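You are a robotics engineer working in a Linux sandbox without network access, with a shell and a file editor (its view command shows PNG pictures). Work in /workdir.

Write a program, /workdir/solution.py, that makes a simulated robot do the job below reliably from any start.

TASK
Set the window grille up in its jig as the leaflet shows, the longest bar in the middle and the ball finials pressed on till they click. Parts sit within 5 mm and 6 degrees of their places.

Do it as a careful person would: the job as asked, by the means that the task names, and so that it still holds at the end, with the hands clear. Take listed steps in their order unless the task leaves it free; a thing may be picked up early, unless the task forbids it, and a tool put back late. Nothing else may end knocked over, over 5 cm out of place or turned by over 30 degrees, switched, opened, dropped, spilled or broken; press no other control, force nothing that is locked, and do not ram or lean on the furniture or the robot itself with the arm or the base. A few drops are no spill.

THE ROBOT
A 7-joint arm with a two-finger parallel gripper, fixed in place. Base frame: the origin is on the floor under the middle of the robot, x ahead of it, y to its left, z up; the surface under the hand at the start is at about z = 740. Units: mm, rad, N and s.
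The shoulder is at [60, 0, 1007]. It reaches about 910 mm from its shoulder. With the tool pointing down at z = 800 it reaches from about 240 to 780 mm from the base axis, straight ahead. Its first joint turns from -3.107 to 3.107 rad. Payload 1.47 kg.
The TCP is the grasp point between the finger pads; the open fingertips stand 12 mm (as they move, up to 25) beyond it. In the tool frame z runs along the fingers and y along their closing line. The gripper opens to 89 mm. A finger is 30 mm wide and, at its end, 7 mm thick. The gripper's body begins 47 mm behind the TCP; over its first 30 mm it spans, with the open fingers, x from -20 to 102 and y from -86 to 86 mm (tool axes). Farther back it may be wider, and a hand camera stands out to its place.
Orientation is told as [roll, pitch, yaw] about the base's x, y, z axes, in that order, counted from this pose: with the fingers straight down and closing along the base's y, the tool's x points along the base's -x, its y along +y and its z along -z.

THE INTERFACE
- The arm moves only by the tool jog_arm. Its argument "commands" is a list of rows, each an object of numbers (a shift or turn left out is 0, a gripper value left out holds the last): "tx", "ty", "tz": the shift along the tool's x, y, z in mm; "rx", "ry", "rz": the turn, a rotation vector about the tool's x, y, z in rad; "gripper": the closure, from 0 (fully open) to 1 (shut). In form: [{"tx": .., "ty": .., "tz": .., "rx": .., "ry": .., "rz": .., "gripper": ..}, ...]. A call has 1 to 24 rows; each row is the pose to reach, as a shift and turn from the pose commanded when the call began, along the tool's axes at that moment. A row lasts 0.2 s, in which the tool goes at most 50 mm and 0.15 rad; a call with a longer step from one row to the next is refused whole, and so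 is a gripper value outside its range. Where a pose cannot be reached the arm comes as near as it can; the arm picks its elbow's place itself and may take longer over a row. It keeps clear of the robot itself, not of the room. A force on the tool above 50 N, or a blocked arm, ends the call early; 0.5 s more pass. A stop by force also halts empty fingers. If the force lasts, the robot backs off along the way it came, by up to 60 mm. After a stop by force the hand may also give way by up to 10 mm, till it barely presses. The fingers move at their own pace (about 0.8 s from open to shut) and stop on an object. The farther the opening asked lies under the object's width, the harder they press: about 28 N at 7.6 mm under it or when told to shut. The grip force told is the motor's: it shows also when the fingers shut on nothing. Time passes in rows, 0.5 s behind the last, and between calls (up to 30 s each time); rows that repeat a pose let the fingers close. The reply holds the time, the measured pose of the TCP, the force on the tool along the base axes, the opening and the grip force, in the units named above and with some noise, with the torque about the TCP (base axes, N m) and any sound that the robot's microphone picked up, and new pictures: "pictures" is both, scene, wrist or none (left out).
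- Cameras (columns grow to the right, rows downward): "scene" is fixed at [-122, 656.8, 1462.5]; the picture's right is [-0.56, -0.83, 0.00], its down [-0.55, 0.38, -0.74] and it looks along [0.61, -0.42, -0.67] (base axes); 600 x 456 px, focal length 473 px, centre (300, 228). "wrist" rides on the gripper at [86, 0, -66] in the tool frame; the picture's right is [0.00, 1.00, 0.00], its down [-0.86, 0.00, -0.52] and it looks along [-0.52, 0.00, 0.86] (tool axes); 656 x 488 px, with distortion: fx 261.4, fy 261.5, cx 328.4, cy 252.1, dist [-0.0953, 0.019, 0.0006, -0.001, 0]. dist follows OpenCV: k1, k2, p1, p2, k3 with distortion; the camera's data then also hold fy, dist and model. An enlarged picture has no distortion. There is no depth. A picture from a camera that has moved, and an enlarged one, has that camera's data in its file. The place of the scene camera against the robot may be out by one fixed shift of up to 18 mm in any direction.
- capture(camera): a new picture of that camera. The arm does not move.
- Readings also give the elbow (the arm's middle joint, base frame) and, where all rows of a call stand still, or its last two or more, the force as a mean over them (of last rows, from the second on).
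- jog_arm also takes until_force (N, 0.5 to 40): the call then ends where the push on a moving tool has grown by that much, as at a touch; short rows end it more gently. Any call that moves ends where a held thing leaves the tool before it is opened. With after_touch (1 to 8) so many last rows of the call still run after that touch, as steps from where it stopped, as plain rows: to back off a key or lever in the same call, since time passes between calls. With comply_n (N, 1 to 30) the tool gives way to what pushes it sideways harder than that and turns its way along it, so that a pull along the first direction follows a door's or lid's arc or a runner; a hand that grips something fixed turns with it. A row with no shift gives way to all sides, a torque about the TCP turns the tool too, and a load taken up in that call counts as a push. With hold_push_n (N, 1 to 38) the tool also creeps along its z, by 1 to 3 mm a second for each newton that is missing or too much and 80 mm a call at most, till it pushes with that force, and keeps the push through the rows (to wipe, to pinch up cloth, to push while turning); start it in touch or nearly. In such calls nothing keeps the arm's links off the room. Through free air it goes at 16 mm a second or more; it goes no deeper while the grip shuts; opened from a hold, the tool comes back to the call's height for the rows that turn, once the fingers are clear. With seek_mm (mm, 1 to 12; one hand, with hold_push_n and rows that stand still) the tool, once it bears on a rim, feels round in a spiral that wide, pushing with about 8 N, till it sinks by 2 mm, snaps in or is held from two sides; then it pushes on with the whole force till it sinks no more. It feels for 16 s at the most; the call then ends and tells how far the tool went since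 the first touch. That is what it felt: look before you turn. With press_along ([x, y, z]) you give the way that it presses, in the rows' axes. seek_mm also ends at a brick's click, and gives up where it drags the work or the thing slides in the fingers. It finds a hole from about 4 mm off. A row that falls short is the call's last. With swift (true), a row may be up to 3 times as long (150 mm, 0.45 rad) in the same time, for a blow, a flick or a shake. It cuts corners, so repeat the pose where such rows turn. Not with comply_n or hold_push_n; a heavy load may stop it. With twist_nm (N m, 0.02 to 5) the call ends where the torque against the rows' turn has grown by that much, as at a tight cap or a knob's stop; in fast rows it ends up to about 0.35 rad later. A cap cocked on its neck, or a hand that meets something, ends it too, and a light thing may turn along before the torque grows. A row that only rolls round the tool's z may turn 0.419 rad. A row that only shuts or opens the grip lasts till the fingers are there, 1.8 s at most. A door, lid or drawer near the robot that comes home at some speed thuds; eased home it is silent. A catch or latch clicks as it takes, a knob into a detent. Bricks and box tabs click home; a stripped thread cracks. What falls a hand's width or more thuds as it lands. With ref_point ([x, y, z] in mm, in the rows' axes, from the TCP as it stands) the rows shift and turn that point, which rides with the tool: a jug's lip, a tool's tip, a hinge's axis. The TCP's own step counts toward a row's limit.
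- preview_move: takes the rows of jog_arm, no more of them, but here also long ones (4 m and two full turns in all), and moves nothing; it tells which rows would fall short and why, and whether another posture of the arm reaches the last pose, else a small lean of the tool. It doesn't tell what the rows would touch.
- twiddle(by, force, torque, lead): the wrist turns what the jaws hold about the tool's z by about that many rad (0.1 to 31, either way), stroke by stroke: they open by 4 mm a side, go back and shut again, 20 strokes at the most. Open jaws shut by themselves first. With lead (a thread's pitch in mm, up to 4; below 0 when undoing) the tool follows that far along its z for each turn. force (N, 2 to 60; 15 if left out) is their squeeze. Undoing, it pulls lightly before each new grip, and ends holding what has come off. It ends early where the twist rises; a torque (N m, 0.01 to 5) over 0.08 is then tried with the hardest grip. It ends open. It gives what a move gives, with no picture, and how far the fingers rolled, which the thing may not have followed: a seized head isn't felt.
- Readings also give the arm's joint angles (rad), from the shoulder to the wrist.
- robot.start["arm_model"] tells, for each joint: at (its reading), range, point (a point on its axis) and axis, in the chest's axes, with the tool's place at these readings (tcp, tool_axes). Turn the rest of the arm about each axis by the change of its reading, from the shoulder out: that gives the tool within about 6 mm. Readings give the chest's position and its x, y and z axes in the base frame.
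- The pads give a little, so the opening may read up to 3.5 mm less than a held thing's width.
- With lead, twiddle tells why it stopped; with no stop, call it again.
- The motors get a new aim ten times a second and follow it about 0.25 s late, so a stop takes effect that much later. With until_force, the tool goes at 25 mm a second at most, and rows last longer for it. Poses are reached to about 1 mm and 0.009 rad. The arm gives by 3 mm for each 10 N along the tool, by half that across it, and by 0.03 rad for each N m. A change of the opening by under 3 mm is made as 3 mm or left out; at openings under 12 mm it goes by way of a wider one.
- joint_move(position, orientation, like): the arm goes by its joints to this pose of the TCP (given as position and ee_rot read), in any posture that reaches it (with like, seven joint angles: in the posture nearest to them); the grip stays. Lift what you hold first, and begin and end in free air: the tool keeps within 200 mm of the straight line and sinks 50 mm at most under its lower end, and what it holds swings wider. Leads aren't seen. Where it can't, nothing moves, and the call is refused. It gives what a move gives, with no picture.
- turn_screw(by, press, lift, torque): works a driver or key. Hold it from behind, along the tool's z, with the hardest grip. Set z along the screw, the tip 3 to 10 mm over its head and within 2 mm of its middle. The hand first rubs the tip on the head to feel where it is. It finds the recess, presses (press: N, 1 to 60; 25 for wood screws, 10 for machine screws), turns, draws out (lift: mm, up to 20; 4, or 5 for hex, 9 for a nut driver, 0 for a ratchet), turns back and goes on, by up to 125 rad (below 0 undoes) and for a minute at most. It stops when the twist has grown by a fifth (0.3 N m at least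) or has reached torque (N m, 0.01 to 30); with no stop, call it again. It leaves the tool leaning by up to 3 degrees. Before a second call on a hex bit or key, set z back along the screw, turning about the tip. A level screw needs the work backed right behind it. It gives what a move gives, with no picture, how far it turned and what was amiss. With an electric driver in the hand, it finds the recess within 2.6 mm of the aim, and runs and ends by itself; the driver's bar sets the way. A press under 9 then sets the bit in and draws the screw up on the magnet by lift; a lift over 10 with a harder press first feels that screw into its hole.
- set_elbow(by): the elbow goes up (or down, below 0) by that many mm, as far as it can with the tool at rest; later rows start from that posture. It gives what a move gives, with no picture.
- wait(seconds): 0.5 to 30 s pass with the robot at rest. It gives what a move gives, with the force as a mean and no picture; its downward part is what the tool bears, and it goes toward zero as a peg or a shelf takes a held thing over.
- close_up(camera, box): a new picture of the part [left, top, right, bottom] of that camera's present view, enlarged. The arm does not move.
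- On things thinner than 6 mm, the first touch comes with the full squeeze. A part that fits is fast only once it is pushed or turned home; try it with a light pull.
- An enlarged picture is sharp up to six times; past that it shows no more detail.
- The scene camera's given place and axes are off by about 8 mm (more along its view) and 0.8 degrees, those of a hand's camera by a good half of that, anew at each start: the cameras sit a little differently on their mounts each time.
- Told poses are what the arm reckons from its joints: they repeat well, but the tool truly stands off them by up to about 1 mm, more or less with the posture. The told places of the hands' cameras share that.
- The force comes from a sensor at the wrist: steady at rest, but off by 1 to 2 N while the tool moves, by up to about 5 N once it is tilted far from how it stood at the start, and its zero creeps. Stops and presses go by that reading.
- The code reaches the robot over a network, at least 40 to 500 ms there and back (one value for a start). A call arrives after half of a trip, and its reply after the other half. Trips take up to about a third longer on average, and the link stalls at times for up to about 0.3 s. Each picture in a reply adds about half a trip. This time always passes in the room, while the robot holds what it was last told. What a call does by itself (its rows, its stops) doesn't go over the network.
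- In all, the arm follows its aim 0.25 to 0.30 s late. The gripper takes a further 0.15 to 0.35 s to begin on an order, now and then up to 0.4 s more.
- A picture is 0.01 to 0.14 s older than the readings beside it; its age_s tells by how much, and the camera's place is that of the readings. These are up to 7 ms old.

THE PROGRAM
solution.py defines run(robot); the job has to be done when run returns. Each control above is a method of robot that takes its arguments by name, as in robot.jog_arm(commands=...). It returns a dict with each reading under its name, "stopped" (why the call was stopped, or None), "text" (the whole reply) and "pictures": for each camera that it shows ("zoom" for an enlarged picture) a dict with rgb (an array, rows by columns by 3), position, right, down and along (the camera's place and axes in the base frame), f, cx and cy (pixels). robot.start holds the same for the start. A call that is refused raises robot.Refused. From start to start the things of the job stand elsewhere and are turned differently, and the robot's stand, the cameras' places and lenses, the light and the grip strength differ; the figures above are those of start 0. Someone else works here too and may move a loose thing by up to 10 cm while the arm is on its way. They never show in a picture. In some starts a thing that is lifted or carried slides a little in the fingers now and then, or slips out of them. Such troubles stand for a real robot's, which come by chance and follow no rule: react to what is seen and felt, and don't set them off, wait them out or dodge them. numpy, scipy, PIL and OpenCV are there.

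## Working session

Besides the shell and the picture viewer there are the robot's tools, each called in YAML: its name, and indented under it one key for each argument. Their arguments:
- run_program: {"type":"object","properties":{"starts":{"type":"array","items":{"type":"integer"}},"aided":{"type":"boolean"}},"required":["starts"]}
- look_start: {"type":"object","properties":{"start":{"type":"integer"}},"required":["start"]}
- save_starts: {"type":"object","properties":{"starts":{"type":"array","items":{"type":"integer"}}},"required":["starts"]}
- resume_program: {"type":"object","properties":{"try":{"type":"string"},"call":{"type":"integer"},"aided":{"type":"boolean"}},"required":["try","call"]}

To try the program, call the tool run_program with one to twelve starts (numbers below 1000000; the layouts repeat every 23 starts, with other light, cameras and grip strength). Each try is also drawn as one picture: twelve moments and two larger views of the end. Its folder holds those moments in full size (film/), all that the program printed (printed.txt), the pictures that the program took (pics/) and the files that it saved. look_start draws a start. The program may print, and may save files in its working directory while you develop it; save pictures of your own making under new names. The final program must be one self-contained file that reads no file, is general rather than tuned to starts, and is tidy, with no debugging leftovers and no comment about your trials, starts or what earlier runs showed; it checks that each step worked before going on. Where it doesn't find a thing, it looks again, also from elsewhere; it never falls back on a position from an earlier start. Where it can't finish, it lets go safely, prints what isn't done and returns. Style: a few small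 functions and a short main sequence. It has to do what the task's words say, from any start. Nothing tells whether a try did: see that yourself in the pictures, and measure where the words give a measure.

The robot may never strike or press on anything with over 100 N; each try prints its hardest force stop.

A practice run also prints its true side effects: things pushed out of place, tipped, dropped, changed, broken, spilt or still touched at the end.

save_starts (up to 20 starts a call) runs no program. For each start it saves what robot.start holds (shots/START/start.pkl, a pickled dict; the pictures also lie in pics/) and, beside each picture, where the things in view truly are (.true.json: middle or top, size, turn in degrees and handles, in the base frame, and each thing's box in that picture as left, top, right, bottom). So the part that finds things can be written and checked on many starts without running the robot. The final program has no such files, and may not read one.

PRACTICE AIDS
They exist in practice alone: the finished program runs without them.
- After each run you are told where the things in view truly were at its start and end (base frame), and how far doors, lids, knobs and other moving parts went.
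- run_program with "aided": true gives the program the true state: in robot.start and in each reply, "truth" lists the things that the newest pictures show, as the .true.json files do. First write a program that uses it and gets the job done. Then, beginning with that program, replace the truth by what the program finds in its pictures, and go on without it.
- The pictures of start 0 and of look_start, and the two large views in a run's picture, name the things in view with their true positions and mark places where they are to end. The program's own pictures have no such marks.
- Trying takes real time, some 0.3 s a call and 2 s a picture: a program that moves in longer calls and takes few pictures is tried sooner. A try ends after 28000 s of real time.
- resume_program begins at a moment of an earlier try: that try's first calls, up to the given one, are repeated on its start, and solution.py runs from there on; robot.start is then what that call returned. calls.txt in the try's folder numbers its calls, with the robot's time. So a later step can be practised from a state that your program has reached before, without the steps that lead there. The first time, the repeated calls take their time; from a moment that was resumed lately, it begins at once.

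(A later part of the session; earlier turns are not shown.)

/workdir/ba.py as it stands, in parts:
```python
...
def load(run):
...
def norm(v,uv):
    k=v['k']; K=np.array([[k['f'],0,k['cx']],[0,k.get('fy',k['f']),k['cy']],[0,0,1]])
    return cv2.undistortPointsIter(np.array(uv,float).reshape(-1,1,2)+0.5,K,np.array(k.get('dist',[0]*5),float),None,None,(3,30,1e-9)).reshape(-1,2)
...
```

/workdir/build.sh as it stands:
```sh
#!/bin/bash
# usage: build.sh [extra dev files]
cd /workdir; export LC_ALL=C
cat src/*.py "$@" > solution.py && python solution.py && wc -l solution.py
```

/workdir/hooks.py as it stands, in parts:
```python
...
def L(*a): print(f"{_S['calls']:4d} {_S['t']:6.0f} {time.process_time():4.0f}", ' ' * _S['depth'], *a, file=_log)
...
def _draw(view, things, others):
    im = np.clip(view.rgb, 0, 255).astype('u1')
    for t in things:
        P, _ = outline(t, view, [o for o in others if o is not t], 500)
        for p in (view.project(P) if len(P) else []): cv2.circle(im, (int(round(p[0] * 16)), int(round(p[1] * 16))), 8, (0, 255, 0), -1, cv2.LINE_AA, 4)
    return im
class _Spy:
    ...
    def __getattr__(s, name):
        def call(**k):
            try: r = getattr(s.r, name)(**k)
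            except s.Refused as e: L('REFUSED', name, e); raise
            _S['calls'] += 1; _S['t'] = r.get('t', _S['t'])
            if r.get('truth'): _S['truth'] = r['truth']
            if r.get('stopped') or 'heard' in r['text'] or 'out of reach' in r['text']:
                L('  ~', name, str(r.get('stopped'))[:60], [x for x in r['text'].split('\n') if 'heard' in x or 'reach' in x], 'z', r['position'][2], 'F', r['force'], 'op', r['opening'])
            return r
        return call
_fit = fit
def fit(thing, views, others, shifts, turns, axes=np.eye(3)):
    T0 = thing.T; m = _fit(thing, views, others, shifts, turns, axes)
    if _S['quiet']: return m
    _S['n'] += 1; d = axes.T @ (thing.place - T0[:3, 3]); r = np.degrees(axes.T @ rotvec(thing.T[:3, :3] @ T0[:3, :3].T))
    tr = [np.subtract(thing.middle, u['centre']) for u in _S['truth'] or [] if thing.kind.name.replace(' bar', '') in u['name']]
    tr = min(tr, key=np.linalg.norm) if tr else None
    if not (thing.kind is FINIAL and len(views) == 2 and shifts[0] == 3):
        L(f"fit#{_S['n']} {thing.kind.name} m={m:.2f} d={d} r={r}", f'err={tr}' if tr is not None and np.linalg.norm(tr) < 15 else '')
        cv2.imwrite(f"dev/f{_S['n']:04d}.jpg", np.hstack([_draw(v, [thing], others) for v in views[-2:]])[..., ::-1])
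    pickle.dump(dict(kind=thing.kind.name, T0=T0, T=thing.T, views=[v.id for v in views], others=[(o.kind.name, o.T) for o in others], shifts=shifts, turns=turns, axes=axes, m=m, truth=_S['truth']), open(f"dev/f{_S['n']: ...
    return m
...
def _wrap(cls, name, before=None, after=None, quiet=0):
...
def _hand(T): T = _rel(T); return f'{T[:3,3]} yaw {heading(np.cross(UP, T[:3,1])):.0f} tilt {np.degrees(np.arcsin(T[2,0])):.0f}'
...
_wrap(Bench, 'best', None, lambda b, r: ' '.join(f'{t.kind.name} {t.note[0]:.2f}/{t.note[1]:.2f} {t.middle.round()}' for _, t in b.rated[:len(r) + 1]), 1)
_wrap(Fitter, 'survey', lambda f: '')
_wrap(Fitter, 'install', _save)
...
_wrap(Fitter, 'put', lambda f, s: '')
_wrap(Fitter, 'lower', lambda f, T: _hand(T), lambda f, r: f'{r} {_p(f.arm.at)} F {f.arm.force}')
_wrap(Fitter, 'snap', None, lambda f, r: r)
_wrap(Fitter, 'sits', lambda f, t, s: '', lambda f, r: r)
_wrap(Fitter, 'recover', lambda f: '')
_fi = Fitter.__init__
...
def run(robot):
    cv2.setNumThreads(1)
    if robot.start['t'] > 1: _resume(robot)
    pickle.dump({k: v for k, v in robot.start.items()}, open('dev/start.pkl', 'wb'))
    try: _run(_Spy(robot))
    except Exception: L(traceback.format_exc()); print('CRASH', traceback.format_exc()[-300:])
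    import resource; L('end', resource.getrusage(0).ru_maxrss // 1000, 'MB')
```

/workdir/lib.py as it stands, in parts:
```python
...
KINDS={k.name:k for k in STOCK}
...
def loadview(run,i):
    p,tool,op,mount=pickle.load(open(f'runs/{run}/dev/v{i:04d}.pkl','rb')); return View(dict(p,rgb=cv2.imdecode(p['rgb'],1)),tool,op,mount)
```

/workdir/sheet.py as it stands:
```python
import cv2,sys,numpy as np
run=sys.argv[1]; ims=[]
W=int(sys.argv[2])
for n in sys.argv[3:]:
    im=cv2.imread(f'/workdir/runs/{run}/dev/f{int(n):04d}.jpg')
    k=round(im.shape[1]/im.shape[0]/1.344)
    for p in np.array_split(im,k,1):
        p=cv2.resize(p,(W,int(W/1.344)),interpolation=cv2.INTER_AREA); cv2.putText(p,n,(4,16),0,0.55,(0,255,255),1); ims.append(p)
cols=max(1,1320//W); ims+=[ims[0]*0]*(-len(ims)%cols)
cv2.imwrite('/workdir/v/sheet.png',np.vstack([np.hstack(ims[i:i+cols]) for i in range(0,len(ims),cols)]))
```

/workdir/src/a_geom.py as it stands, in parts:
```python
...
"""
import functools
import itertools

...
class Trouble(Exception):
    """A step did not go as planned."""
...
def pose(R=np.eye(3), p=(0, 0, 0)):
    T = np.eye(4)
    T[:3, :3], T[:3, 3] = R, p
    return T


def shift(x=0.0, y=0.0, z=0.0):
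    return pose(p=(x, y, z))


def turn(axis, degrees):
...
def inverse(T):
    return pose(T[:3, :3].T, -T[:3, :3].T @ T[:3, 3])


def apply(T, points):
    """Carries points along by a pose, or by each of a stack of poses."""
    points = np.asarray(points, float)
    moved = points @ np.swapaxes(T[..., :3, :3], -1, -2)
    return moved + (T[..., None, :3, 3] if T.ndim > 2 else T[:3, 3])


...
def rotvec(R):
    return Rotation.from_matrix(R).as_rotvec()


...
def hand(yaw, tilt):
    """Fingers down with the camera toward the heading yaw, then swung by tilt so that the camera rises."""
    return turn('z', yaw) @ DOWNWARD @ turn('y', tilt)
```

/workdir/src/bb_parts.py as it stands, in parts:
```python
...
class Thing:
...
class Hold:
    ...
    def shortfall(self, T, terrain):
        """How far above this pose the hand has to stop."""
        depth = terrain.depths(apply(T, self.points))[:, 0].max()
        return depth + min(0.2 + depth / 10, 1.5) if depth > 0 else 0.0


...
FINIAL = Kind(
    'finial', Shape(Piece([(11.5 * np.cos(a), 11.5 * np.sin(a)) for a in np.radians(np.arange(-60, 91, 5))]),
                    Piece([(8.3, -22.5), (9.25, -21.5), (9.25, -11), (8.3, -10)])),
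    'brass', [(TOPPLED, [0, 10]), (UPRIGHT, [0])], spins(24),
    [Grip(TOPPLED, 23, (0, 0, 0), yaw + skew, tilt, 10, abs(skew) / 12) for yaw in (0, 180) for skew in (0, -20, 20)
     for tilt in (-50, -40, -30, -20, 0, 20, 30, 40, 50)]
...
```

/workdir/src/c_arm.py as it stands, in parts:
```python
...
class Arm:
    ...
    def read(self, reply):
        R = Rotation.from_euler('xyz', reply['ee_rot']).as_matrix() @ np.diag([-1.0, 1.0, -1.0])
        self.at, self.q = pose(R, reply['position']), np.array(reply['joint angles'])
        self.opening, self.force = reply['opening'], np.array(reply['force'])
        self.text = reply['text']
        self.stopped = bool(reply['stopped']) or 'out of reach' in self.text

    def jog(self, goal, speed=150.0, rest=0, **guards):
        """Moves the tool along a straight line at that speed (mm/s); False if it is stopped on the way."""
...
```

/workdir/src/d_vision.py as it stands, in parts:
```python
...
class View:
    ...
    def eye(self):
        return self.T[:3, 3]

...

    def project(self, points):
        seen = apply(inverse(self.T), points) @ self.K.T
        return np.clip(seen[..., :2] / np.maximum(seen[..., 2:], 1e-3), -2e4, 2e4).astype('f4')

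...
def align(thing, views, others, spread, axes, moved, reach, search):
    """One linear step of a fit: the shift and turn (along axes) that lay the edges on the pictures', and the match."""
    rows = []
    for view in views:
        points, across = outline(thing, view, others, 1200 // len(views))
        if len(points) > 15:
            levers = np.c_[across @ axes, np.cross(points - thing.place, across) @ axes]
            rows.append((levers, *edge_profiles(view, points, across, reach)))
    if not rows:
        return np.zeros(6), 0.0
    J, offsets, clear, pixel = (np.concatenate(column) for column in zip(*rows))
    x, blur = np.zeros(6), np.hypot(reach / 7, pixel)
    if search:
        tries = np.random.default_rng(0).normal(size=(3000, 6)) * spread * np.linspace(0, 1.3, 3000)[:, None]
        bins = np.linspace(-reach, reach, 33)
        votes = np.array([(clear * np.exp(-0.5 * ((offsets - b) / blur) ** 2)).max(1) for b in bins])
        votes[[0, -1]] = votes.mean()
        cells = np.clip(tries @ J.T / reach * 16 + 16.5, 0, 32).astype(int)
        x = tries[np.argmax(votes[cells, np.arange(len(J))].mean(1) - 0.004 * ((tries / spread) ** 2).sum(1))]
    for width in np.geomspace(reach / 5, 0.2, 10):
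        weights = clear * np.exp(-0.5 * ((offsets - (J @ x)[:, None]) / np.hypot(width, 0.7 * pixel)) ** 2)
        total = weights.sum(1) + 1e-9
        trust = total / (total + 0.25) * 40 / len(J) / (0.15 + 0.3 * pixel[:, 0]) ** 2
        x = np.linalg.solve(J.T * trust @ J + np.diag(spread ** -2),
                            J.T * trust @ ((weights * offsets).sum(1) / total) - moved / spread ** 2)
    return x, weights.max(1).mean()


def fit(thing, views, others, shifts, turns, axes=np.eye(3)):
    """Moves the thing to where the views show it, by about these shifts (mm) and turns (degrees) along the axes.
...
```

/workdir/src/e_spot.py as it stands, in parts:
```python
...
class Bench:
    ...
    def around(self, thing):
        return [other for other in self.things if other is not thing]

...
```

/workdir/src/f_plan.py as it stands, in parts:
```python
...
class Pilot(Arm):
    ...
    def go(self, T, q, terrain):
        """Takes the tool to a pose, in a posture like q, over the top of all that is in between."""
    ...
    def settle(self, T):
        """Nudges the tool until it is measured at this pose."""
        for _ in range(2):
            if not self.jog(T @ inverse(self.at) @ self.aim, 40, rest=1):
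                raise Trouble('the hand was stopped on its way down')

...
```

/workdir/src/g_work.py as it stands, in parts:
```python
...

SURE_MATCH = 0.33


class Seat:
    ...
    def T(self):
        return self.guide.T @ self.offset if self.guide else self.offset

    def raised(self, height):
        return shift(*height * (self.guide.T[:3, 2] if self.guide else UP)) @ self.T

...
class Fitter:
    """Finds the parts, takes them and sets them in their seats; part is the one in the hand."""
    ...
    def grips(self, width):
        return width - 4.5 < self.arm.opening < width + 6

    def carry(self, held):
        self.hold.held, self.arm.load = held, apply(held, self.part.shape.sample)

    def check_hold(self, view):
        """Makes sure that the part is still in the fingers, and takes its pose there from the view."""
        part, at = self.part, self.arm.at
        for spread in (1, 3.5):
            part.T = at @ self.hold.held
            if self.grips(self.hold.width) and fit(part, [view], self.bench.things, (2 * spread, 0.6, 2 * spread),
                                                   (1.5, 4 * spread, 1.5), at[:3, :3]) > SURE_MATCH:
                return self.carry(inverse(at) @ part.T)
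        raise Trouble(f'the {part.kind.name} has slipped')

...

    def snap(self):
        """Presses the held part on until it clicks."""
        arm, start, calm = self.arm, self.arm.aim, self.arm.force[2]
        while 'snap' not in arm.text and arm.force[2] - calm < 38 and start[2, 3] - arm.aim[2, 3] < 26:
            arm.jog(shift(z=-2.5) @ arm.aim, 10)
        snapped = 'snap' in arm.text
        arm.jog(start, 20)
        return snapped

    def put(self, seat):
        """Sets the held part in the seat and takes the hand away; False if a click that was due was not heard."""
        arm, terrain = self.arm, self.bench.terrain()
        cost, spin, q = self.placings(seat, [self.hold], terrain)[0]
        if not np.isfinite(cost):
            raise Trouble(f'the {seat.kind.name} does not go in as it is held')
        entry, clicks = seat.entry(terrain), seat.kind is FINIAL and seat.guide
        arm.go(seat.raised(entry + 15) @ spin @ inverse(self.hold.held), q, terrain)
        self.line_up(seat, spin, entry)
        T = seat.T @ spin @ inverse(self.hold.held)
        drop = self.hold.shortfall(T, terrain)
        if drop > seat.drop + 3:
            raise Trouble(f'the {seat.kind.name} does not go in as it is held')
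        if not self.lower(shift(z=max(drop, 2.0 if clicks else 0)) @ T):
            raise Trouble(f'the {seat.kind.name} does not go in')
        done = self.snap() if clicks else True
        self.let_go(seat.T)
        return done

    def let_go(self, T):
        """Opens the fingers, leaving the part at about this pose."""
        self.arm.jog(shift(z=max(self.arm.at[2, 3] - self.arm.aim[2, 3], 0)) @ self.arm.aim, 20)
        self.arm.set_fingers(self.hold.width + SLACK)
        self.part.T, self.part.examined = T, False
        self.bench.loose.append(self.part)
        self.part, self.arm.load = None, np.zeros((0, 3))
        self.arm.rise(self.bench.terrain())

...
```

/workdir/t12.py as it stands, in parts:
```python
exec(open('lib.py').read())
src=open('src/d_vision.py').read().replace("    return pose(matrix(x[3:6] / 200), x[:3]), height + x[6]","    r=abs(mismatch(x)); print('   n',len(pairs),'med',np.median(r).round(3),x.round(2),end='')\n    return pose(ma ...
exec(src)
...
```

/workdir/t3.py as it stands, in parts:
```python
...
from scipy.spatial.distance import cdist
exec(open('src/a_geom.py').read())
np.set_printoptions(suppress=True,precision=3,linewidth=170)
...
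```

resume_program:
  try: "015_start4"
  call: 139
  aided: true

```text
start 4: the program ran to its end; ended at 1117 s after 661 calls; force stops 0; side effects: none; picture: runs/016_start4/film.png
truly, at the start (base frame, mm): punched rail middle [500.0, -430.0, 766.0], turned -90.0 degrees; punched rail middle [560.0, -434.0, 766.0], turned -89.0 degrees; punched rail middle [610.0, -430.0, 766.0], turned -90.0 degrees; short square bar middle [605.0, 129.0, 844.0], turned -90.0 degrees; medium square bar middle [605.0, 273.0, 857.0], turned -90.0 degrees; long square bar middle [605.0, 321.0, 869.0], turned -90.0 degrees; medium square bar middle [605.0, 225.0, 857.0], turned -90.0 degrees; short square bar middle [605.0, 177.0, 844.0], turned -90.0 degrees; knuckled sleeve middle [601.0, -14.0, 770.0], turned -37.0 degrees; knuckled sleeve middle [740.0, 55.0, 770.0], turned 67.0 degrees; knuckled sleeve middle [402.0, -92.0, 770.0], turned -21.0 degrees; scroll ring middle [540.0, 102.0, 763.0], turned 94.0 degrees; scroll ring middle [553.0, 233.0, 763.0], turned 78.0 degrees; scroll ring middle [430.0, 51.0, 763.0], turned -71.0 degrees; scroll ring middle [326.0, 313.0, 763.0], turned -140.0 degrees; ball finial middle [637.0, -251.0, 750.0], turned -145.0 degrees
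truly, at the end (base frame, mm): punched rail middle [510.0, -100.0, 788.0], turned -90.0 degrees; punched rail middle [560.0, -434.0, 766.0], turned -89.0 degrees; punched rail middle [610.0, -430.0, 766.0], turned -90.0 degrees; short square bar middle [445.0, -197.0, 777.0], turned 180.0 degrees; medium square bar middle [605.0, 273.0, 857.0], turned -90.0 degrees; long square bar middle [605.0, 321.0, 869.0], turned -90.0 degrees; medium square bar middle [605.0, 225.0, 857.0], turned -90.0 degrees; short square bar middle [510.0, -216.0, 845.0], turned 179.0 degrees; knuckled sleeve middle [601.0, -14.0, 770.0], turned -37.0 degrees; knuckled sleeve middle [740.0, 55.0, 770.0], turned 67.0 degrees; knuckled sleeve middle [402.0, -92.0, 770.0], turned -21.0 degrees; scroll ring middle [540.0, 102.0, 763.0], turned 94.0 degrees; scroll ring middle [553.0, 233.0, 763.0], turned 78.0 degrees; scroll ring middle [430.0, 51.0, 763.0], turned -71.0 degrees; scroll ring middle [326.0, 313.0, 763.0], turned -140.0 degrees; ball finial middle [452.0, -342.0, 750.0], turned -110.0 degrees
Trying again: no short bar can be taken hold of.
Trying again: no short bar can be taken hold of.
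Trying again: no short bar can be taken hold of.
Trying again: no short bar can be taken hold of.
Trying again: no short bar can be taken hold of.
Trying again: no short bar can be taken hold of.
Trying again: no short bar can be taken hold of.
Trying again: no short bar can be taken hold of.
Not finished: a short bar could not be set in its place.
```

```bash
cd /workdir; grep -v "plans -> none" runs/016_start4/dev/log.txt | cut -c1-200 | head -150
```

```text
 139      0    1  install ==== short bar [-114.9    1.   193. ]
 139      0    1   examine short bar [230.2 -98.7 191.6]
 152    239    3    fit#1 short bar m=0.63 d=[-0.3 -0.4 -1.2] r=[-0.  -0.2 -1.8] err=[ 0.3 -1.2 -1.6]
 152    239    3    fit#2 short bar m=0.62 d=[-0. -0.  0.] r=[-0.  -0.  -0.1] err=[ 0.3 -1.2 -1.6]
 152    239    3   examine short bar [-396.3   95.3    5.2]
 166    262    4    fit#3 short bar m=0.05 d=[-3.4  0.2  0.8] r=[-0.2  0.   0.4] 
 166    262    4    fit#4 short bar m=0.21 d=[ 2.3 -0.2 -1.7] r=[-0.2  0.  -0.6] 
 166    262    4   survey 
 219    324    9    best -> short bar 0.59/0.35 [606. 177. 843.] short bar 0.37/0.29 [415.  98. 750.]
 219    324    9   examine short bar [278.4 -98.9 191.3]
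 230    345   10    fit#5 short bar m=0.63 d=[-0.5 -0.4 -1.3] r=[-0.1 -0.  11.8] err=[ 0.2 -1.  -1.9]
 230    345   10    fit#6 short bar m=0.64 d=[-0.   0.1  0. ] r=[-0.  -0.   0.7] err=[ 0.1 -0.9 -1.9]
 230    345   11   plans -> 61 best 0.1 held [  0.    0.  -13.6]
 230    345   11   take short bar [229.8 -98.2 176.7] yaw 0 tilt -0
 237    357   11    fit#7 short bar m=0.66 d=[-0.2 -1.4  0.3] r=[0.4 0.1 0.1] err=[-0.  -2.  -1.2]
 245    368   11    fit#8 short bar m=0.64 d=[ 1.8 -0.1 -1.5] r=[-0.1 -0.7 -0.3] err=[-0.1 -1.1 -0.7]
 245    368   11   take -> op 9.9 held [  1.9   0.  -15.3]
 245    368   11   put 
 248    371   12    fit#9 short bar m=0.71 d=[-0.3  0.4  0.3] r=[ 0.1  0.6 -0.1] err=[-0.4 -0.6 -1. ]
 248    371   12    fit#10 rail m=0.60 d=[ 1.7  0.1 -0.2] r=[ 0. -0. -0.] err=[ 0.4 -1.2 -0.5]
 252    375   12    fit#11 short bar m=0.62 d=[-1.4  0.2  2.5] r=[ 0.1  1.5 -0.7] err=[ 1.  -1.  -2.5]
 252    375   12    fit#12 rail m=0.58 d=[-0.2 -0.1  0.1] r=[ 0.  -0.   0.1] err=[ 0.2 -1.3 -0.5]
 254    378   12    lower [-114.3   -0.2  180.5] yaw -91 tilt -1
 255    380   12       ~ jog_arm stopped in row 7: the force on the tool changed by as much a [] z 957.4 F [0.3, -0.1, -0.1] op 9.9
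 258    383   12       ~ jog_arm stopped in row 5: the force on the tool changed by as much a [] z 957.1 F [0.2, 0.2, 0.1] op 9.9
 261    387   12       ~ jog_arm stopped in row 5: the force on the tool changed by as much a [] z 957.2 F [0.2, -0.2, 0.1] op 9.9
 264    390   12       ~ jog_arm stopped in row 5: the force on the tool changed by as much a [] z 956.8 F [0.0, 0.2, 0.5] op 9.9
 267    393   12       ~ jog_arm stopped in row 5: the force on the tool changed by as much a [] z 956.9 F [0.3, 0.0, -0.2] op 9.9
 270    397   12       ~ jog_arm stopped in row 5: the force on the tool changed by as much a [] z 956.8 F [-0.2, -0.5, 0.2] op 9.9
 273    400   12       ~ jog_arm stopped in row 6: the force on the tool changed by as much a [] z 954.1 F [0.1, -0.1, 0.5] op 9.9
 276    404   12       ~ jog_arm stopped in row 5: the force on the tool changed by as much a [] z 954.1 F [0.2, -0.3, 0.1] op 9.9
 279    407   12       ~ jog_arm stopped in row 5: the force on the tool changed by as much a [] z 953.6 F [0.3, 0.0, 0.0] op 9.9
 282    413   12    lower -> True [-112.4    3.1  180. ] F [-0.5 -0.1 -0.6]
 285    416   12   sits 
 290    424   13    fit#13 short bar m=0.15 d=[ 0.1 -0.5 -1.8] r=[-0.4  0.  -0.1] 
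 293    427   13    fit#14 short bar m=0.15 d=[ 1.3 -0.3 -2.3] r=[ 0.3 -0.8 -0.1] 
 293    427   13   sits -> False
 293    427   13   examine short bar [-115.3   -1.9  190.6]
 308    451   14    fit#15 short bar m=0.14 d=[ 3.6  0.5 -2.1] r=[-0.2 -1.2  1. ] 
 308    451   14    fit#16 short bar m=0.14 d=[-0.  0.  0.] r=[-0.1  0.1  0. ] 
 308    451   14   survey 
 360    514   18    best -> short bar 0.40/0.30 [ 570. -451.  745.] short bar 0.33/0.29 [415.  98. 750.]
 360    514   18   examine short bar [-258.2  -58.3    2.1]
 372    535   19    fit#17 short bar m=0.00 d=[-4.1 -2.3 -2.1] r=[0.4 0.  0.1] 
 372    535   19    fit#18 short bar m=0.00 d=[0. 0. 0.] r=[0. 0. 0.] 
 372    535   19   survey 
 429    604   24    best -> short bar 0.38/0.22 [ 575. -462.  747.] short bar 0.28/0.31 [415. 101. 749.]
 429    604   24   examine short bar [-450.8  -67.2    3.7]
 441    626   25    fit#19 short bar m=0.05 d=[-7.8  1.1  2.3] r=[-0.1  0.  -1. ] 
 441    626   25    fit#20 short bar m=0.30 d=[-2.8  0.6  2.2] r=[ 0.5 -0.2  0.6] 
 441    626   25   survey 
 498    696   30    best -> short bar 0.30/0.31 [415. 102. 749.] short bar 0.26/0.26 [ 576. -483.  745.]
 498    696   30   examine short bar [113.7  93.5   9.3]
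 510    718   31    fit#21 short bar m=0.29 d=[-1.3 -1.1 -1.7] r=[-0.3  0.  -0.4] 
 510    718   31    fit#22 short bar m=0.26 d=[-0.  -0.1 -0.1] r=[-0.1  0.  -0. ] 
 510    718   31   survey 
 563    782   36    best -> short bar 0.31/0.29 [415. 225. 749.] short bar 0.32/0.17 [ 572. -472.  744.]
 563    782   36   plans -> 27 best 0.1 held [  4.5   0.  -13.2]
 563    782   36   take short bar [275.8 -98.3 176.2] yaw -0 tilt 10
 569    793   36    fit#23 short bar m=0.69 d=[ 0.2 -0.2  0.1] r=[ 0.2  0.1 -0. ] err=[ 0.2 -0.7 -1.9]
 577    804   37    fit#24 short bar m=0.65 d=[-0.6  0.1 -0.9] r=[ 0.2  0.2 -0.9] err=[ 0.5 -0.9 -1.2]
 577    804   37   take -> op 9.9 held [  3.7   0.2 -14.2]
 577    804   37   put 
 580    808   37    fit#25 short bar m=0.63 d=[ 0.4  0.3 -0.4] r=[-0.  -0.  -0.8] err=[-0.6 -1.5 -0.7]
 580    808   37    fit#26 rail m=0.57 d=[-0.1  0.1 -0.1] r=[ 0. -0.  0.] err=[ 0.1 -1.2 -0.5]
 584    813   37    fit#27 short bar m=0.61 d=[ 1.5  0.5 -0.4] r=[ 0.1 -1.  -0.3] err=[-1.  -1.3 -0.1]
 584    813   38    fit#28 rail m=0.55 d=[ 0.2 -0.3 -0. ] r=[ 0. -0. -0.] err=[ 0.3 -1.5 -0.5]
 586    815   38    lower [-114.2    1.9  176.9] yaw -92 tilt 11
 587    818   38       ~ jog_arm stopped in row 10: the force on the tool changed by as much  [] z 945.3 F [-0.3, 0.0, -0.9] op 9.9
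 590    823   38    lower -> True [-113.7    2.1  177.3] F [0.4 0.4 1.4]
 593    827   38   sits 
 599    835   38    fit#29 short bar m=0.66 d=[ 0.   0.6 -0.4] r=[ 0.2 -0.2 -0.1] err=[-0.2 -0.5 -1.4]
 599    835   38   sits -> True
 599    835   38  install ==== short bar [116.7  -1.8 192.7]
 599    835   38   examine short bar [237.5  94.3   9.9]
 613    856   39    fit#30 short bar m=0.24 d=[ 0.5 -0.9 -4.2] r=[-0.   0.   0.2] 
 613    856   39    fit#31 short bar m=0.22 d=[ 0.1 -0.  -0.2] r=[-0.  0.  0.] 
 613    856   39   survey 
 666    920   44    best -> short bar 0.29/0.38 [ 617. -448.  752.] short bar 0.29/0.21 [ 569. -433.  746.]
 666    920   44   examine short bar [-255.3 -108.6    8.7]
 677    940   45    fit#32 short bar m=0.00 d=[-2.7  0.4 -5.3] r=[-0.3  0.1  0.7] 
 677    940   45    fit#33 short bar m=0.00 d=[0. 0. 0.] r=[0. 0. 0.] 
 677    940   45   survey 
 729   1000   49    best -> 
 729   1000   49   survey 
 781   1063   53    best -> short bar 0.54/0.37 [ 415. -412.  746.] short bar 0.40/0.32 [ 571. -453.  744.]
 781   1063   53   examine short bar [-400.1   95.7    4.8]
 792   1082   54    fit#34 short bar m=0.34 d=[-0.6 -1.  -0.5] r=[-0.1 -0.  -0. ] 
 792   1082   54    fit#35 short bar m=0.33 d=[-0.  -0.1 -0. ] r=[ 0. -0. -0.] 
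 792   1082   56   plans -> 52 best 0.6 held [-50.2   0.  -23.8]
 792   1082   57   recover 
 793   1086   60   plans -> 52 best 0.6 held [-50.2   0.  -23.8]
 793   1086   60   recover 
 794   1091   63   plans -> 52 best 0.6 held [-50.2   0.  -23.8]
 794   1091   64   recover 
 795   1096   66   plans -> 52 best 0.6 held [-50.2   0.  -23.8]
 795   1096   67   recover 
 796   1100   70   plans -> 52 best 0.6 held [-50.2   0.  -23.8]
 796   1100   71   recover 
 797   1105   73   plans -> 52 best 0.6 held [-50.2   0.  -23.8]
 797   1105   74   recover 
 798   1109   76   plans -> 52 best 0.6 held [-50.2   0.  -23.8]
 798   1109   77   recover 
 799   1113   79   plans -> 52 best 0.6 held [-50.2   0.  -23.8]
 799   1113   80   recover 
 800   1117   80   TROUBLE in install a short bar could not be set in its place
 800   1117   80  end 449 MB
```

```bash
cd /workdir && python sheet.py 016_start4 660 9 11 13 27; sed -n '253,284p' runs/016_start4/calls.txt | cut -c1-100 | head -5; ls runs/016_start4 runs/016_start4/film | head -30
```

```text
253 376.8 s jog_arm
254 377.8 s jog_arm
255 379.9 s jog_arm
256 380.7 s jog_arm
257 381.6 s jog_arm
runs/016_start4:
calls.txt
dev
film
film.png
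pics
printed.txt
solution.py

runs/016_start4/film:
00_0s.png
01_36s.png
02_97s.png
03_140s.png
04_196s.png
05_272s.png
06_375s.png
07_521s.png
08_715s.png
09_835s.png
10_978s.png
11_1117s.png
```

View /workdir/v/sheet.png

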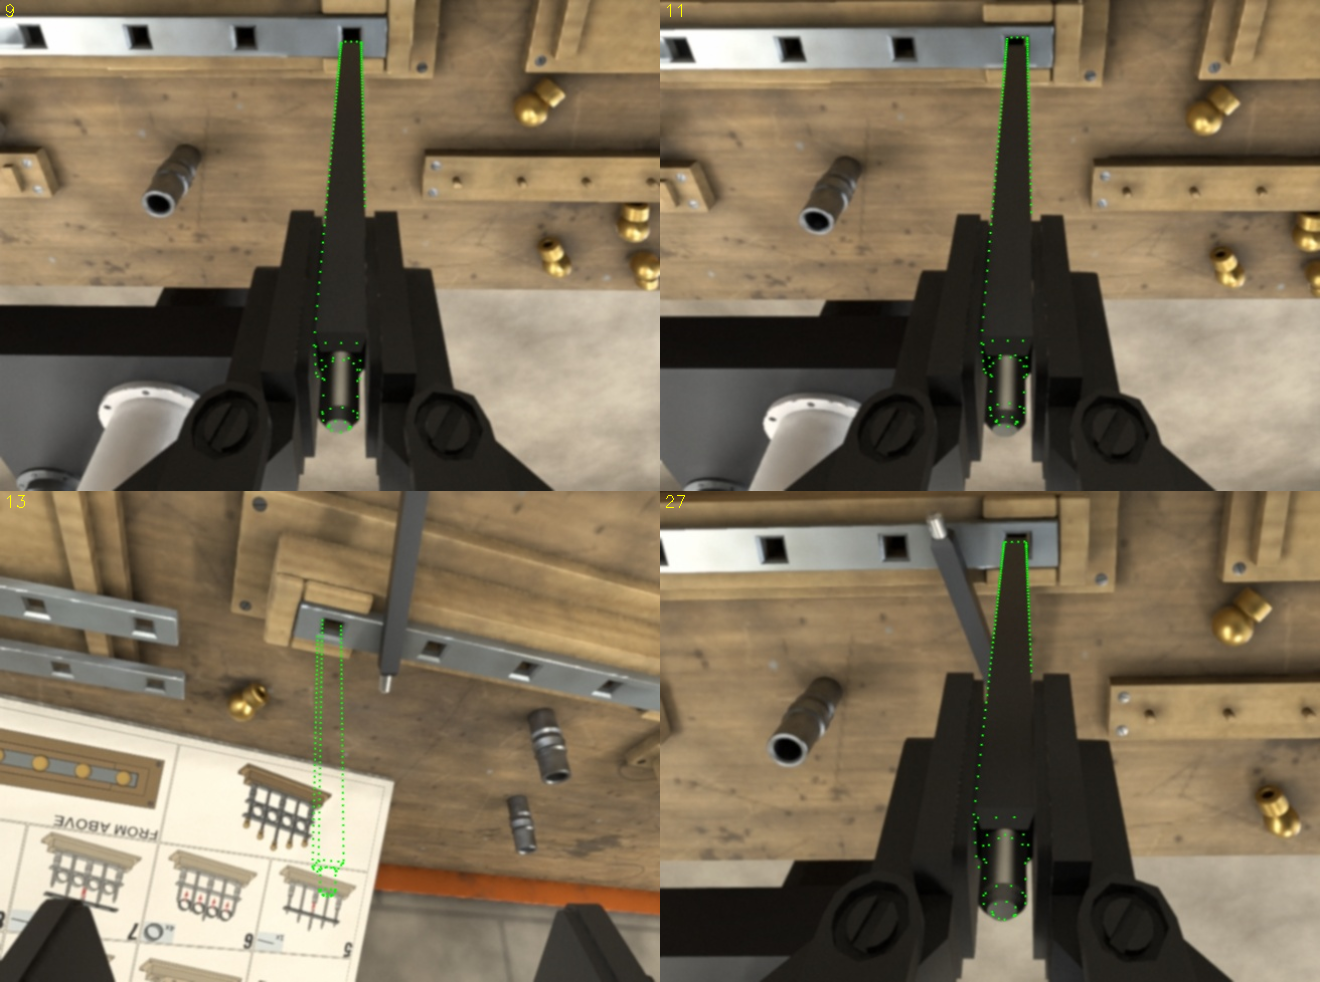

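```bash
cd /workdir && export OMP_NUM_THREADS=1 && python - <<'E'
p='src/d_vision.py'; s=open(p).read()
s=s.replace("""    x, blur = np.zeros(6), np.hypot(reach / 7, pixel)
""","""    x, blur, scaled = np.zeros(6), np.hypot(reach / 7, pixel), J * spread
    telling = (scaled @ np.linalg.inv(scaled.T @ scaled + 0.003 * len(J) * np.eye(6)) * scaled).sum(1)
    say = 0.5 * telling / telling.sum() + 0.5 / len(J)
""")
s=s.replace("votes[cells, np.arange(len(J))].mean(1) - 0.004","votes[cells, np.arange(len(J))] @ say - 0.004")
s=s.replace("return x, weights.max(1).mean()","return x, weights.max(1) @ say")
open(p,'w').write(s)
E
cat >> lib.py <<'E'
def loadfit(run,n):
    d=pickle.load(open(f'runs/{run}/dev/f{n:04d}.pkl','rb')); d['V']=[loadview(run,i) for i in d['views']]
    d['O']=[Thing(KINDS[k],T) for k,T in d['others']]; d['thing']=Thing(KINDS[d['kind']],d['T0']); return d
def terr(d,t):
    tr=[np.subtract(t.middle,u['centre']) for u in d['truth'] or [] if t.kind.name.replace(' bar','') in u['name']]
    return min(tr,key=np.linalg.norm) if tr else None
E
cat > t19.py <<'E'
from lib import *
d=loadfit('016_start4',11); print([u for u in d['truth'] if 'short' in u['name']])
for run,ns in (('015_start4',(21,22,24,26,28)),('016_start4',(8,9,11,24,25,27))):
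  for n in ns:
    d=loadfit(run,n); t=d['thing']; T0=t.T; out=[]
    for sh,tu in (((.3,.3,.3),(.2,.2,.2)),((1,.6,1),(.5,1,1)),((2,.6,2),(1.5,4,1.5)),((7,.6,7),(1.5,14,1.5))):
        t.T=T0; m=fit(t,d['V'],d['O'],sh,tu,d['axes']); a=d['axes']
        b=apply(t.T,[0,0,-181])-apply(T0,[0,0,-181])
        out.append(f"{m:.2f} bot{(a.T@b).round(1)} e{terr(d,t).round(1)}")
    print(n,' | '.join(out))
E
python t19.py
```

```text
[{'name': 'short square bar', 'centre': [508.0, -217.0, 887.0], 'size': [10.0, 10.0, 181.0], 'yaw': 179.0, 'tilt': 0, 'foot_top_z': [797.0, 978.0]}, {'name': 'short square bar', 'centre': [605.0, 177.0, 844.0], 'size': [10.0, 10.0, 181.0], 'yaw': -90.0, 'tilt': 0, 'foot_top_z': [754.0, 935.0]}]
21 0.60 bot[ 0.4 -0.1  0.4] e[-0.3 -1.  -1.6] | 0.59 bot[ 0.8 -0.1 -0.7] e[-0.3 -1.  -0.6] | 0.47 bot[6.2 0.1 0.6] e[ 1.1 -1.1 -2. ] | 0.53 bot[6.3 0.1 1.3] e[-0.8 -0.9 -2.9]
22 0.60 bot[ 0.7 -0.1  0.1] e[-0.7 -1.1 -1. ] | 0.62 bot[ 1.2 -0.1  0.2] e[-0.5 -1.1 -1.2] | 0.62 bot[ 1.2 -0.   0.3] e[-0.6 -1.1 -1.2] | 0.52 bot[9.1 0.6 2.1] e[ 0.  -1.2 -3.5]
24 0.53 bot[ 0.6  0.5 -0.1] e[-0.6 -0.8 -1.9] | 0.60 bot[ 1.5  0.5 -0.2] e[-0.3 -0.9 -1.9] | 0.60 bot[ 1.5  0.6 -0.1] e[-0.5 -0.9 -2. ] | 0.58 bot[8.7 0.8 1.4] e[ 0.  -0.9 -4. ]
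26 0.58 bot[-0.2 -0.3  0.1] e[-0.1 -0.8 -2. ] | 0.69 bot[-2.6 -0.3  0.1] e[-1.2 -0.8 -1.9] | 0.61 bot[ 3.3 -0.3 -0.9] e[ 0.8 -0.8 -1.2] | 0.54 bot[8.  0.1 1.6] e[ 0.8 -0.8 -4.1]
28 0.44 bot[-0.9  0.4  0.1] e[ 0.1 -0.8 -2.7] | 0.53 bot[3.1 0.2 0.1] e[ 2.1 -0.8 -2.9] | 0.49 bot[ 3.5  0.7 -0.5] e[ 1.1 -1.  -2.3] | 0.47 bot[8.6 1.  1.5] e[ 1.2 -0.9 -4.9]
8 0.55 bot[-0.1  0.2 -0.1] e[-0.1 -1.9 -2.1] | 0.56 bot[-0.2  0.2 -0.7] e[-0.1 -1.7 -1.5] | 0.57 bot[-0.2  0.2 -1.5] e[-0.1 -1.  -0.7] | 0.61 bot[-3.   0.1 -4.3] e[-0.1  0.   2. ]
9 0.59 bot[-0.1  0.1  0.1] e[-1.1 -0.5 -0.7] | 0.63 bot[1.7 0.1 0.2] e[-0.3 -0.6 -0.8] | 0.63 bot[1.7 0.1 0.3] e[-0.4 -0.6 -1. ] | 0.52 bot[13.  -0.1  2.8] e[ 1.3 -0.5 -3.9]
11 0.59 bot[ 0.2 -0.1  0.1] e[ 0.1 -0.9 -0.2] | 0.60 bot[ 0.2 -0.1  0.3] e[ 0.1 -0.9 -0.4] | 0.56 bot[ 3.9 -0.   1.2] e[ 1.1 -1.  -1.3] | 0.54 bot[8.8 0.3 2.8] e[ 0.6 -0.9 -3.2]
24 0.57 bot[-0.3 -0.1  0.1] e[ 0.4 -0.4 -2.2] | 0.59 bot[-1.1 -0.1  0.3] e[ 0.4 -0.9 -2.5] | 0.57 bot[-0.2 -0.  -0.8] e[ 0.5 -0.9 -1.3] | 0.56 bot[-1.2  0.1 -1.3] e[ 0.3 -1.4 -1. ]
25 0.57 bot[ 0.1  0.7 -0.1] e[-0.9 -1.4 -1.1] | 0.57 bot[ 0.3  0.7 -0.3] e[-0.8 -1.4 -0.9] | 0.51 bot[5.5 1.1 1.8] e[ 1.  -1.6 -2.1] | 0.51 bot[9.2 1.1 5.5] e[ 0.4 -1.5 -5.6]
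27 0.56 bot[0.  0.4 0.1] e[-0.8 -1.3 -0.8] | 0.55 bot[1.6 0.4 0.6] e[-0.  -1.4 -1. ] | 0.45 bot[6.3 0.7 2.9] e[ 1.2 -1.6 -2.6] | 0.49 bot[7.6 0.6 5.9] e[-0.1 -1.3 -5.6]
```

```bash
cd /workdir && export OMP_NUM_THREADS=1 && python - <<'E'
p='src/a_geom.py'; s=open(p).read()
s=s.replace("import functools\n","import copy\nimport functools\n")
open(p,'w').write(s)
p='src/d_vision.py'; s=open(p).read()
s=s.replace("""    def project(self, points):""","""    def carried(self, tool):
        \"\"\"The same picture as if the hand had taken it at this pose.\"\"\"
        view = copy.copy(self)
        view.hand, view.T = (self.hand[0], tool), tool @ inverse(self.hand[1]) @ self.T
        return view

    def project(self, points):""")
open(p,'w').write(s)
p='src/g_work.py'; s=open(p).read()
a=s.index("    def check_hold(self, view):"); b=s.index("    def snap(self):")
s=s[:a]+'''    def check_hold(self, *views):
        """Makes sure that the part is still in the fingers, and takes its pose there from the views."""
        part, at, guesses = self.part, self.arm.at, []
        views, roll = [view.carried(at) for view in views], 4 if part.kind is FINIAL else 0.3
        for play, doubt in ((0.4, 0), (1.5, 0.025), (6, 0.06)):
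            guess, swing = Thing(part.kind, at @ self.hold.held), play * np.clip(200 / part.shape.size, 1, 3)
            match = fit(guess, views, [], (play, 0.5, play), (roll, swing, roll), at[:3, :3])
            guesses.append((match - doubt, guess.T))
        match, part.T = max(guesses, key=lambda guess: guess[0])
        if match < HELD_MATCH or not self.grips(self.hold.width):
            raise Trouble(f'the {part.kind.name} has slipped')
        self.carry(inverse(at) @ part.T)

    def line_up(self, seat, spin, height):
        """Steers the part, by what the camera sees of it and of the guide, to hang that high over its seat."""
        arm, bench, views = self.arm, self.bench, []
        for above in (HOVER, 12, 6, 0):
            before = seat.raised(height + above) @ spin @ inverse(self.hold.held)
            arm.jog(before, 80)
            target = seat.raised(height - 25)[:3, 3]
            views = views[-1:] + [arm.view(bench.mount, np.r_[apply(arm.at, arm.load), [target - 15, target + 15]])]
            self.check_hold(*views)
            if seat.guide and len(views) > 1:
                lean = 0.7 if seat.guide.kind.colour == 'black' else 0.1
                self.match_guide = fit(seat.guide, views, bench.around(seat.guide) + [self.part], (1, 1, 0.4), (lean, lean, 0.3))
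            after = seat.raised(height + above) @ spin @ inverse(self.hold.held)
            if len(views) > 1 and np.linalg.norm(apply(after, arm.load) - apply(before, arm.load), axis=1).max() < 4:
                break

    def lower(self, T, engaged):
        """Lowers the tool to T; False if it does not get there. Less than engaged mm from there it feels round."""
        arm = self.arm
        bias, lowest, pecks = inverse(arm.at) @ arm.aim, np.inf, 0
        while pecks < 8:
            aside = spiral(max(pecks - 1, 0))
            if pecks > 1:
                arm.jog(shift(z=2) @ arm.aim, 20)
                arm.jog(aside @ shift(z=arm.at[2, 3] - T[2, 3]) @ T @ bias, 20)
            arm.jog(aside @ shift(z=-1.5) @ T @ bias, 15, until_force=14 if pecks else 7)
            left = arm.at[2, 3] - T[2, 3]
            if left < 3 or not self.grips(self.hold.width) or (pecks and left > engaged):
                break
            pecks, lowest = 1 if left < lowest - 5 else pecks + 1, min(lowest, left)
        return left < 3 and self.grips(self.hold.width)

'''+s[b:]
a=s.index("        arm.go(seat.raised(entry + 15)"); b=s.index("    def let_go(self, T):")
s=s[:a]+'''        arm.go(seat.raised(entry + HOVER) @ spin @ inverse(self.hold.held), q, terrain)
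        for attempt in range(5):
            self.line_up(seat, spin, entry)
            T = seat.T @ spin @ inverse(self.hold.held)
            drop = self.hold.shortfall(T, terrain)
            if drop > seat.drop + 3:
                raise Trouble(f'the {seat.kind.name} does not go in as it is held')
            arm.settle(spiral(attempt) @ seat.raised(entry) @ inverse(seat.T) @ T)
            drop = max(drop, 2.0 if clicks else 0)
            if self.lower(spiral(attempt) @ shift(z=drop) @ T, entry - drop - 9):
                done = self.snap() if clicks else True
                self.let_go(seat.T)
                return done
            arm.jog(shift(z=T[2, 3] + entry - arm.at[2, 3] + 5) @ arm.aim, 30)
        raise Trouble(f'the {seat.kind.name} does not go in')

'''+s[b:]
s=s.replace("SURE_MATCH = 0.33\n",'''SURE_MATCH, HELD_MATCH = 0.35, 0.25
HOVER = 45


def spiral(step):
    """A small level shift that is a little wider and goes another way at each step."""
    return shift(*apply(turn('z', 137.5 * step), [np.sqrt(step), 0, 0]))
''')
s=s.replace("self.match_guide = ","")
open(p,'w').write(s)
p='hooks.py'; s=open(p).read()
s=s.replace("lambda f, T: _hand(T), lambda","lambda f, T, e: _hand(T), lambda")
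s=s.replace("""_wrap(Fitter, 'recover', lambda f: '')""","""class _Stop(Exception): pass
_CFG = eval(open('/workdir/dev.cfg').read())
def _count(name):
    _S[name] = _S.get(name, 0) + 1
    if _S[name] > _CFG[name]: raise _Stop(name)
    return ''
_wrap(Fitter, 'recover', lambda f: _count('recover'))
def _chk(f, *v):
    _S['h0'] = f.hold.held; _S['ms'] = []; _S['n'] += 1
    pickle.dump(dict(kind=f.part.kind.name, T0=f.arm.at @ f.hold.held, at=f.arm.at, views=[x.id for x in v], others=[], truth=_S['truth']), open(f"dev/f{_S['n']:04d}.pkl", 'wb'))
_ch = Fitter.check_hold
def _check(f, *v):
    _chk(f, *v); _S['quiet'] += 1
    try: _ch(f, *v)
    finally:
        _S['quiet'] -= 1; h0, h = _S['h0'], inverse(f.arm.at) @ f.part.T
        L(f"hold#{_S['n']} m={'/'.join(f'{m*100:.0f}' for m in _S['ms'])} d={(h - h0)[:3, 3]} r={np.degrees(rotvec(h[:3, :3] @ h0[:3, :3].T))} op={f.arm.opening}", _err(f.part))
        cv2.imwrite(f"dev/f{_S['n']:04d}.jpg", np.hstack([_draw(x.carried(f.arm.at), [f.part], []) for x in v])[..., ::-1])
Fitter.check_hold = _check""")
s=s.replace("_wrap(Fitter, 'survey', lambda f: '')","_wrap(Fitter, 'survey', lambda f: _count('survey'))")
s=s.replace("    if _S['quiet']: return m\n","    if _S['quiet']: _S.get('ms', []).append(m); return m\n")
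s=s.replace("""    tr = [np.subtract(thing.middle, u['centre']) for u in _S['truth'] or [] if thing.kind.name.replace(' bar', '') in u['name']]
    tr = min(tr, key=np.linalg.norm) if tr else None
""","")
s=s.replace("""f'err={tr}' if tr is not None and np.linalg.norm(tr) < 15 else '')""","_err(thing))")
s=s.replace("_fit = fit\n","""def _err(thing):
    tr = [(np.subtract(thing.middle, u['centre']), u) for u in _S['truth'] or [] if thing.kind.name.replace(' bar', '') in u['name']]
    if not tr: return ''
    e, u = min(tr, key=lambda x: np.linalg.norm(x[0]))
    return f"e={e} tilt {u.get('tilt')}" if np.linalg.norm(e) < 25 else ''
_fit = fit
""")
s=s.replace("    except Exception: L(traceback","    except _Stop as e: L('STOP', e)\n    except Exception: L(traceback")
s=s.replace("[x for x in r['text'].split('\\n') if 'heard' in x or 'reach' in x]","*[x[:60] for x in r['text'].split('\\n') if 'heard' in x or 'reach' in x]").replace("str(r.get('stopped'))[:60]","str(r.get('stopped')).replace('stopped in ', '').replace('the force on the tool ', 'F ')[:24]")
open(p,'w').write(s)
E
echo "dict(survey=2, recover=1)" > dev.cfg; ./build.sh hooks.py
```

```text
1451 solution.py
```

resume_program:
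  try: "015_start4"
  call: 139
  aided: true

```text
start 4: the program ran to its end; ended at 1943 s after 1124 calls; force stops 0; side effects: none; picture: runs/017_start4/film.png
truly, at the start (base frame, mm): punched rail middle [500.0, -430.0, 766.0], turned -90.0 degrees; punched rail middle [560.0, -434.0, 766.0], turned -89.0 degrees; punched rail middle [610.0, -430.0, 766.0], turned -90.0 degrees; short square bar middle [605.0, 129.0, 844.0], turned -90.0 degrees; medium square bar middle [605.0, 273.0, 857.0], turned -90.0 degrees; long square bar middle [605.0, 321.0, 869.0], turned -90.0 degrees; medium square bar middle [605.0, 225.0, 857.0], turned -90.0 degrees; short square bar middle [605.0, 177.0, 844.0], turned -90.0 degrees; knuckled sleeve middle [601.0, -14.0, 770.0], turned -37.0 degrees; knuckled sleeve middle [740.0, 55.0, 770.0], turned 67.0 degrees; knuckled sleeve middle [402.0, -92.0, 770.0], turned -21.0 degrees; scroll ring middle [540.0, 102.0, 763.0], turned 94.0 degrees; scroll ring middle [553.0, 233.0, 763.0], turned 78.0 degrees; scroll ring middle [430.0, 51.0, 763.0], turned -71.0 degrees; scroll ring middle [326.0, 313.0, 763.0], turned -140.0 degrees; ball finial middle [637.0, -251.0, 750.0], turned -145.0 degrees
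truly, at the end (base frame, mm): punched rail middle [510.0, -100.0, 788.0], turned -90.0 degrees; punched rail middle [510.0, -101.0, 856.0], turned -90.0 degrees; punched rail middle [511.0, -101.0, 910.0], turned 90.0 degrees; short square bar middle [510.0, -216.0, 844.0], turned 180.0 degrees; medium square bar middle [510.0, -42.0, 857.0], turned -180.0 degrees; long square bar middle [510.0, -100.0, 870.0], turned -91.0 degrees; medium square bar middle [510.0, -158.0, 857.0], turned -180.0 degrees; short square bar middle [511.0, 16.0, 845.0], turned 180.0 degrees; knuckled sleeve middle [510.0, -216.0, 822.0], turned -59.0 degrees; knuckled sleeve middle [511.0, 16.0, 822.0], turned -13.0 degrees; knuckled sleeve middle [510.0, -100.0, 822.0], turned -97.0 degrees; scroll ring middle [511.0, -72.0, 883.0], turned 90.0 degrees; scroll ring middle [511.0, -13.0, 883.0], turned 90.0 degrees; scroll ring middle [510.0, -130.0, 883.0], turned 90.0 degrees; scroll ring middle [511.0, -187.0, 883.0], turned 90.0 degrees; ball finial middle [510.0, -100.0, 991.0], turned 75.0 degrees
```

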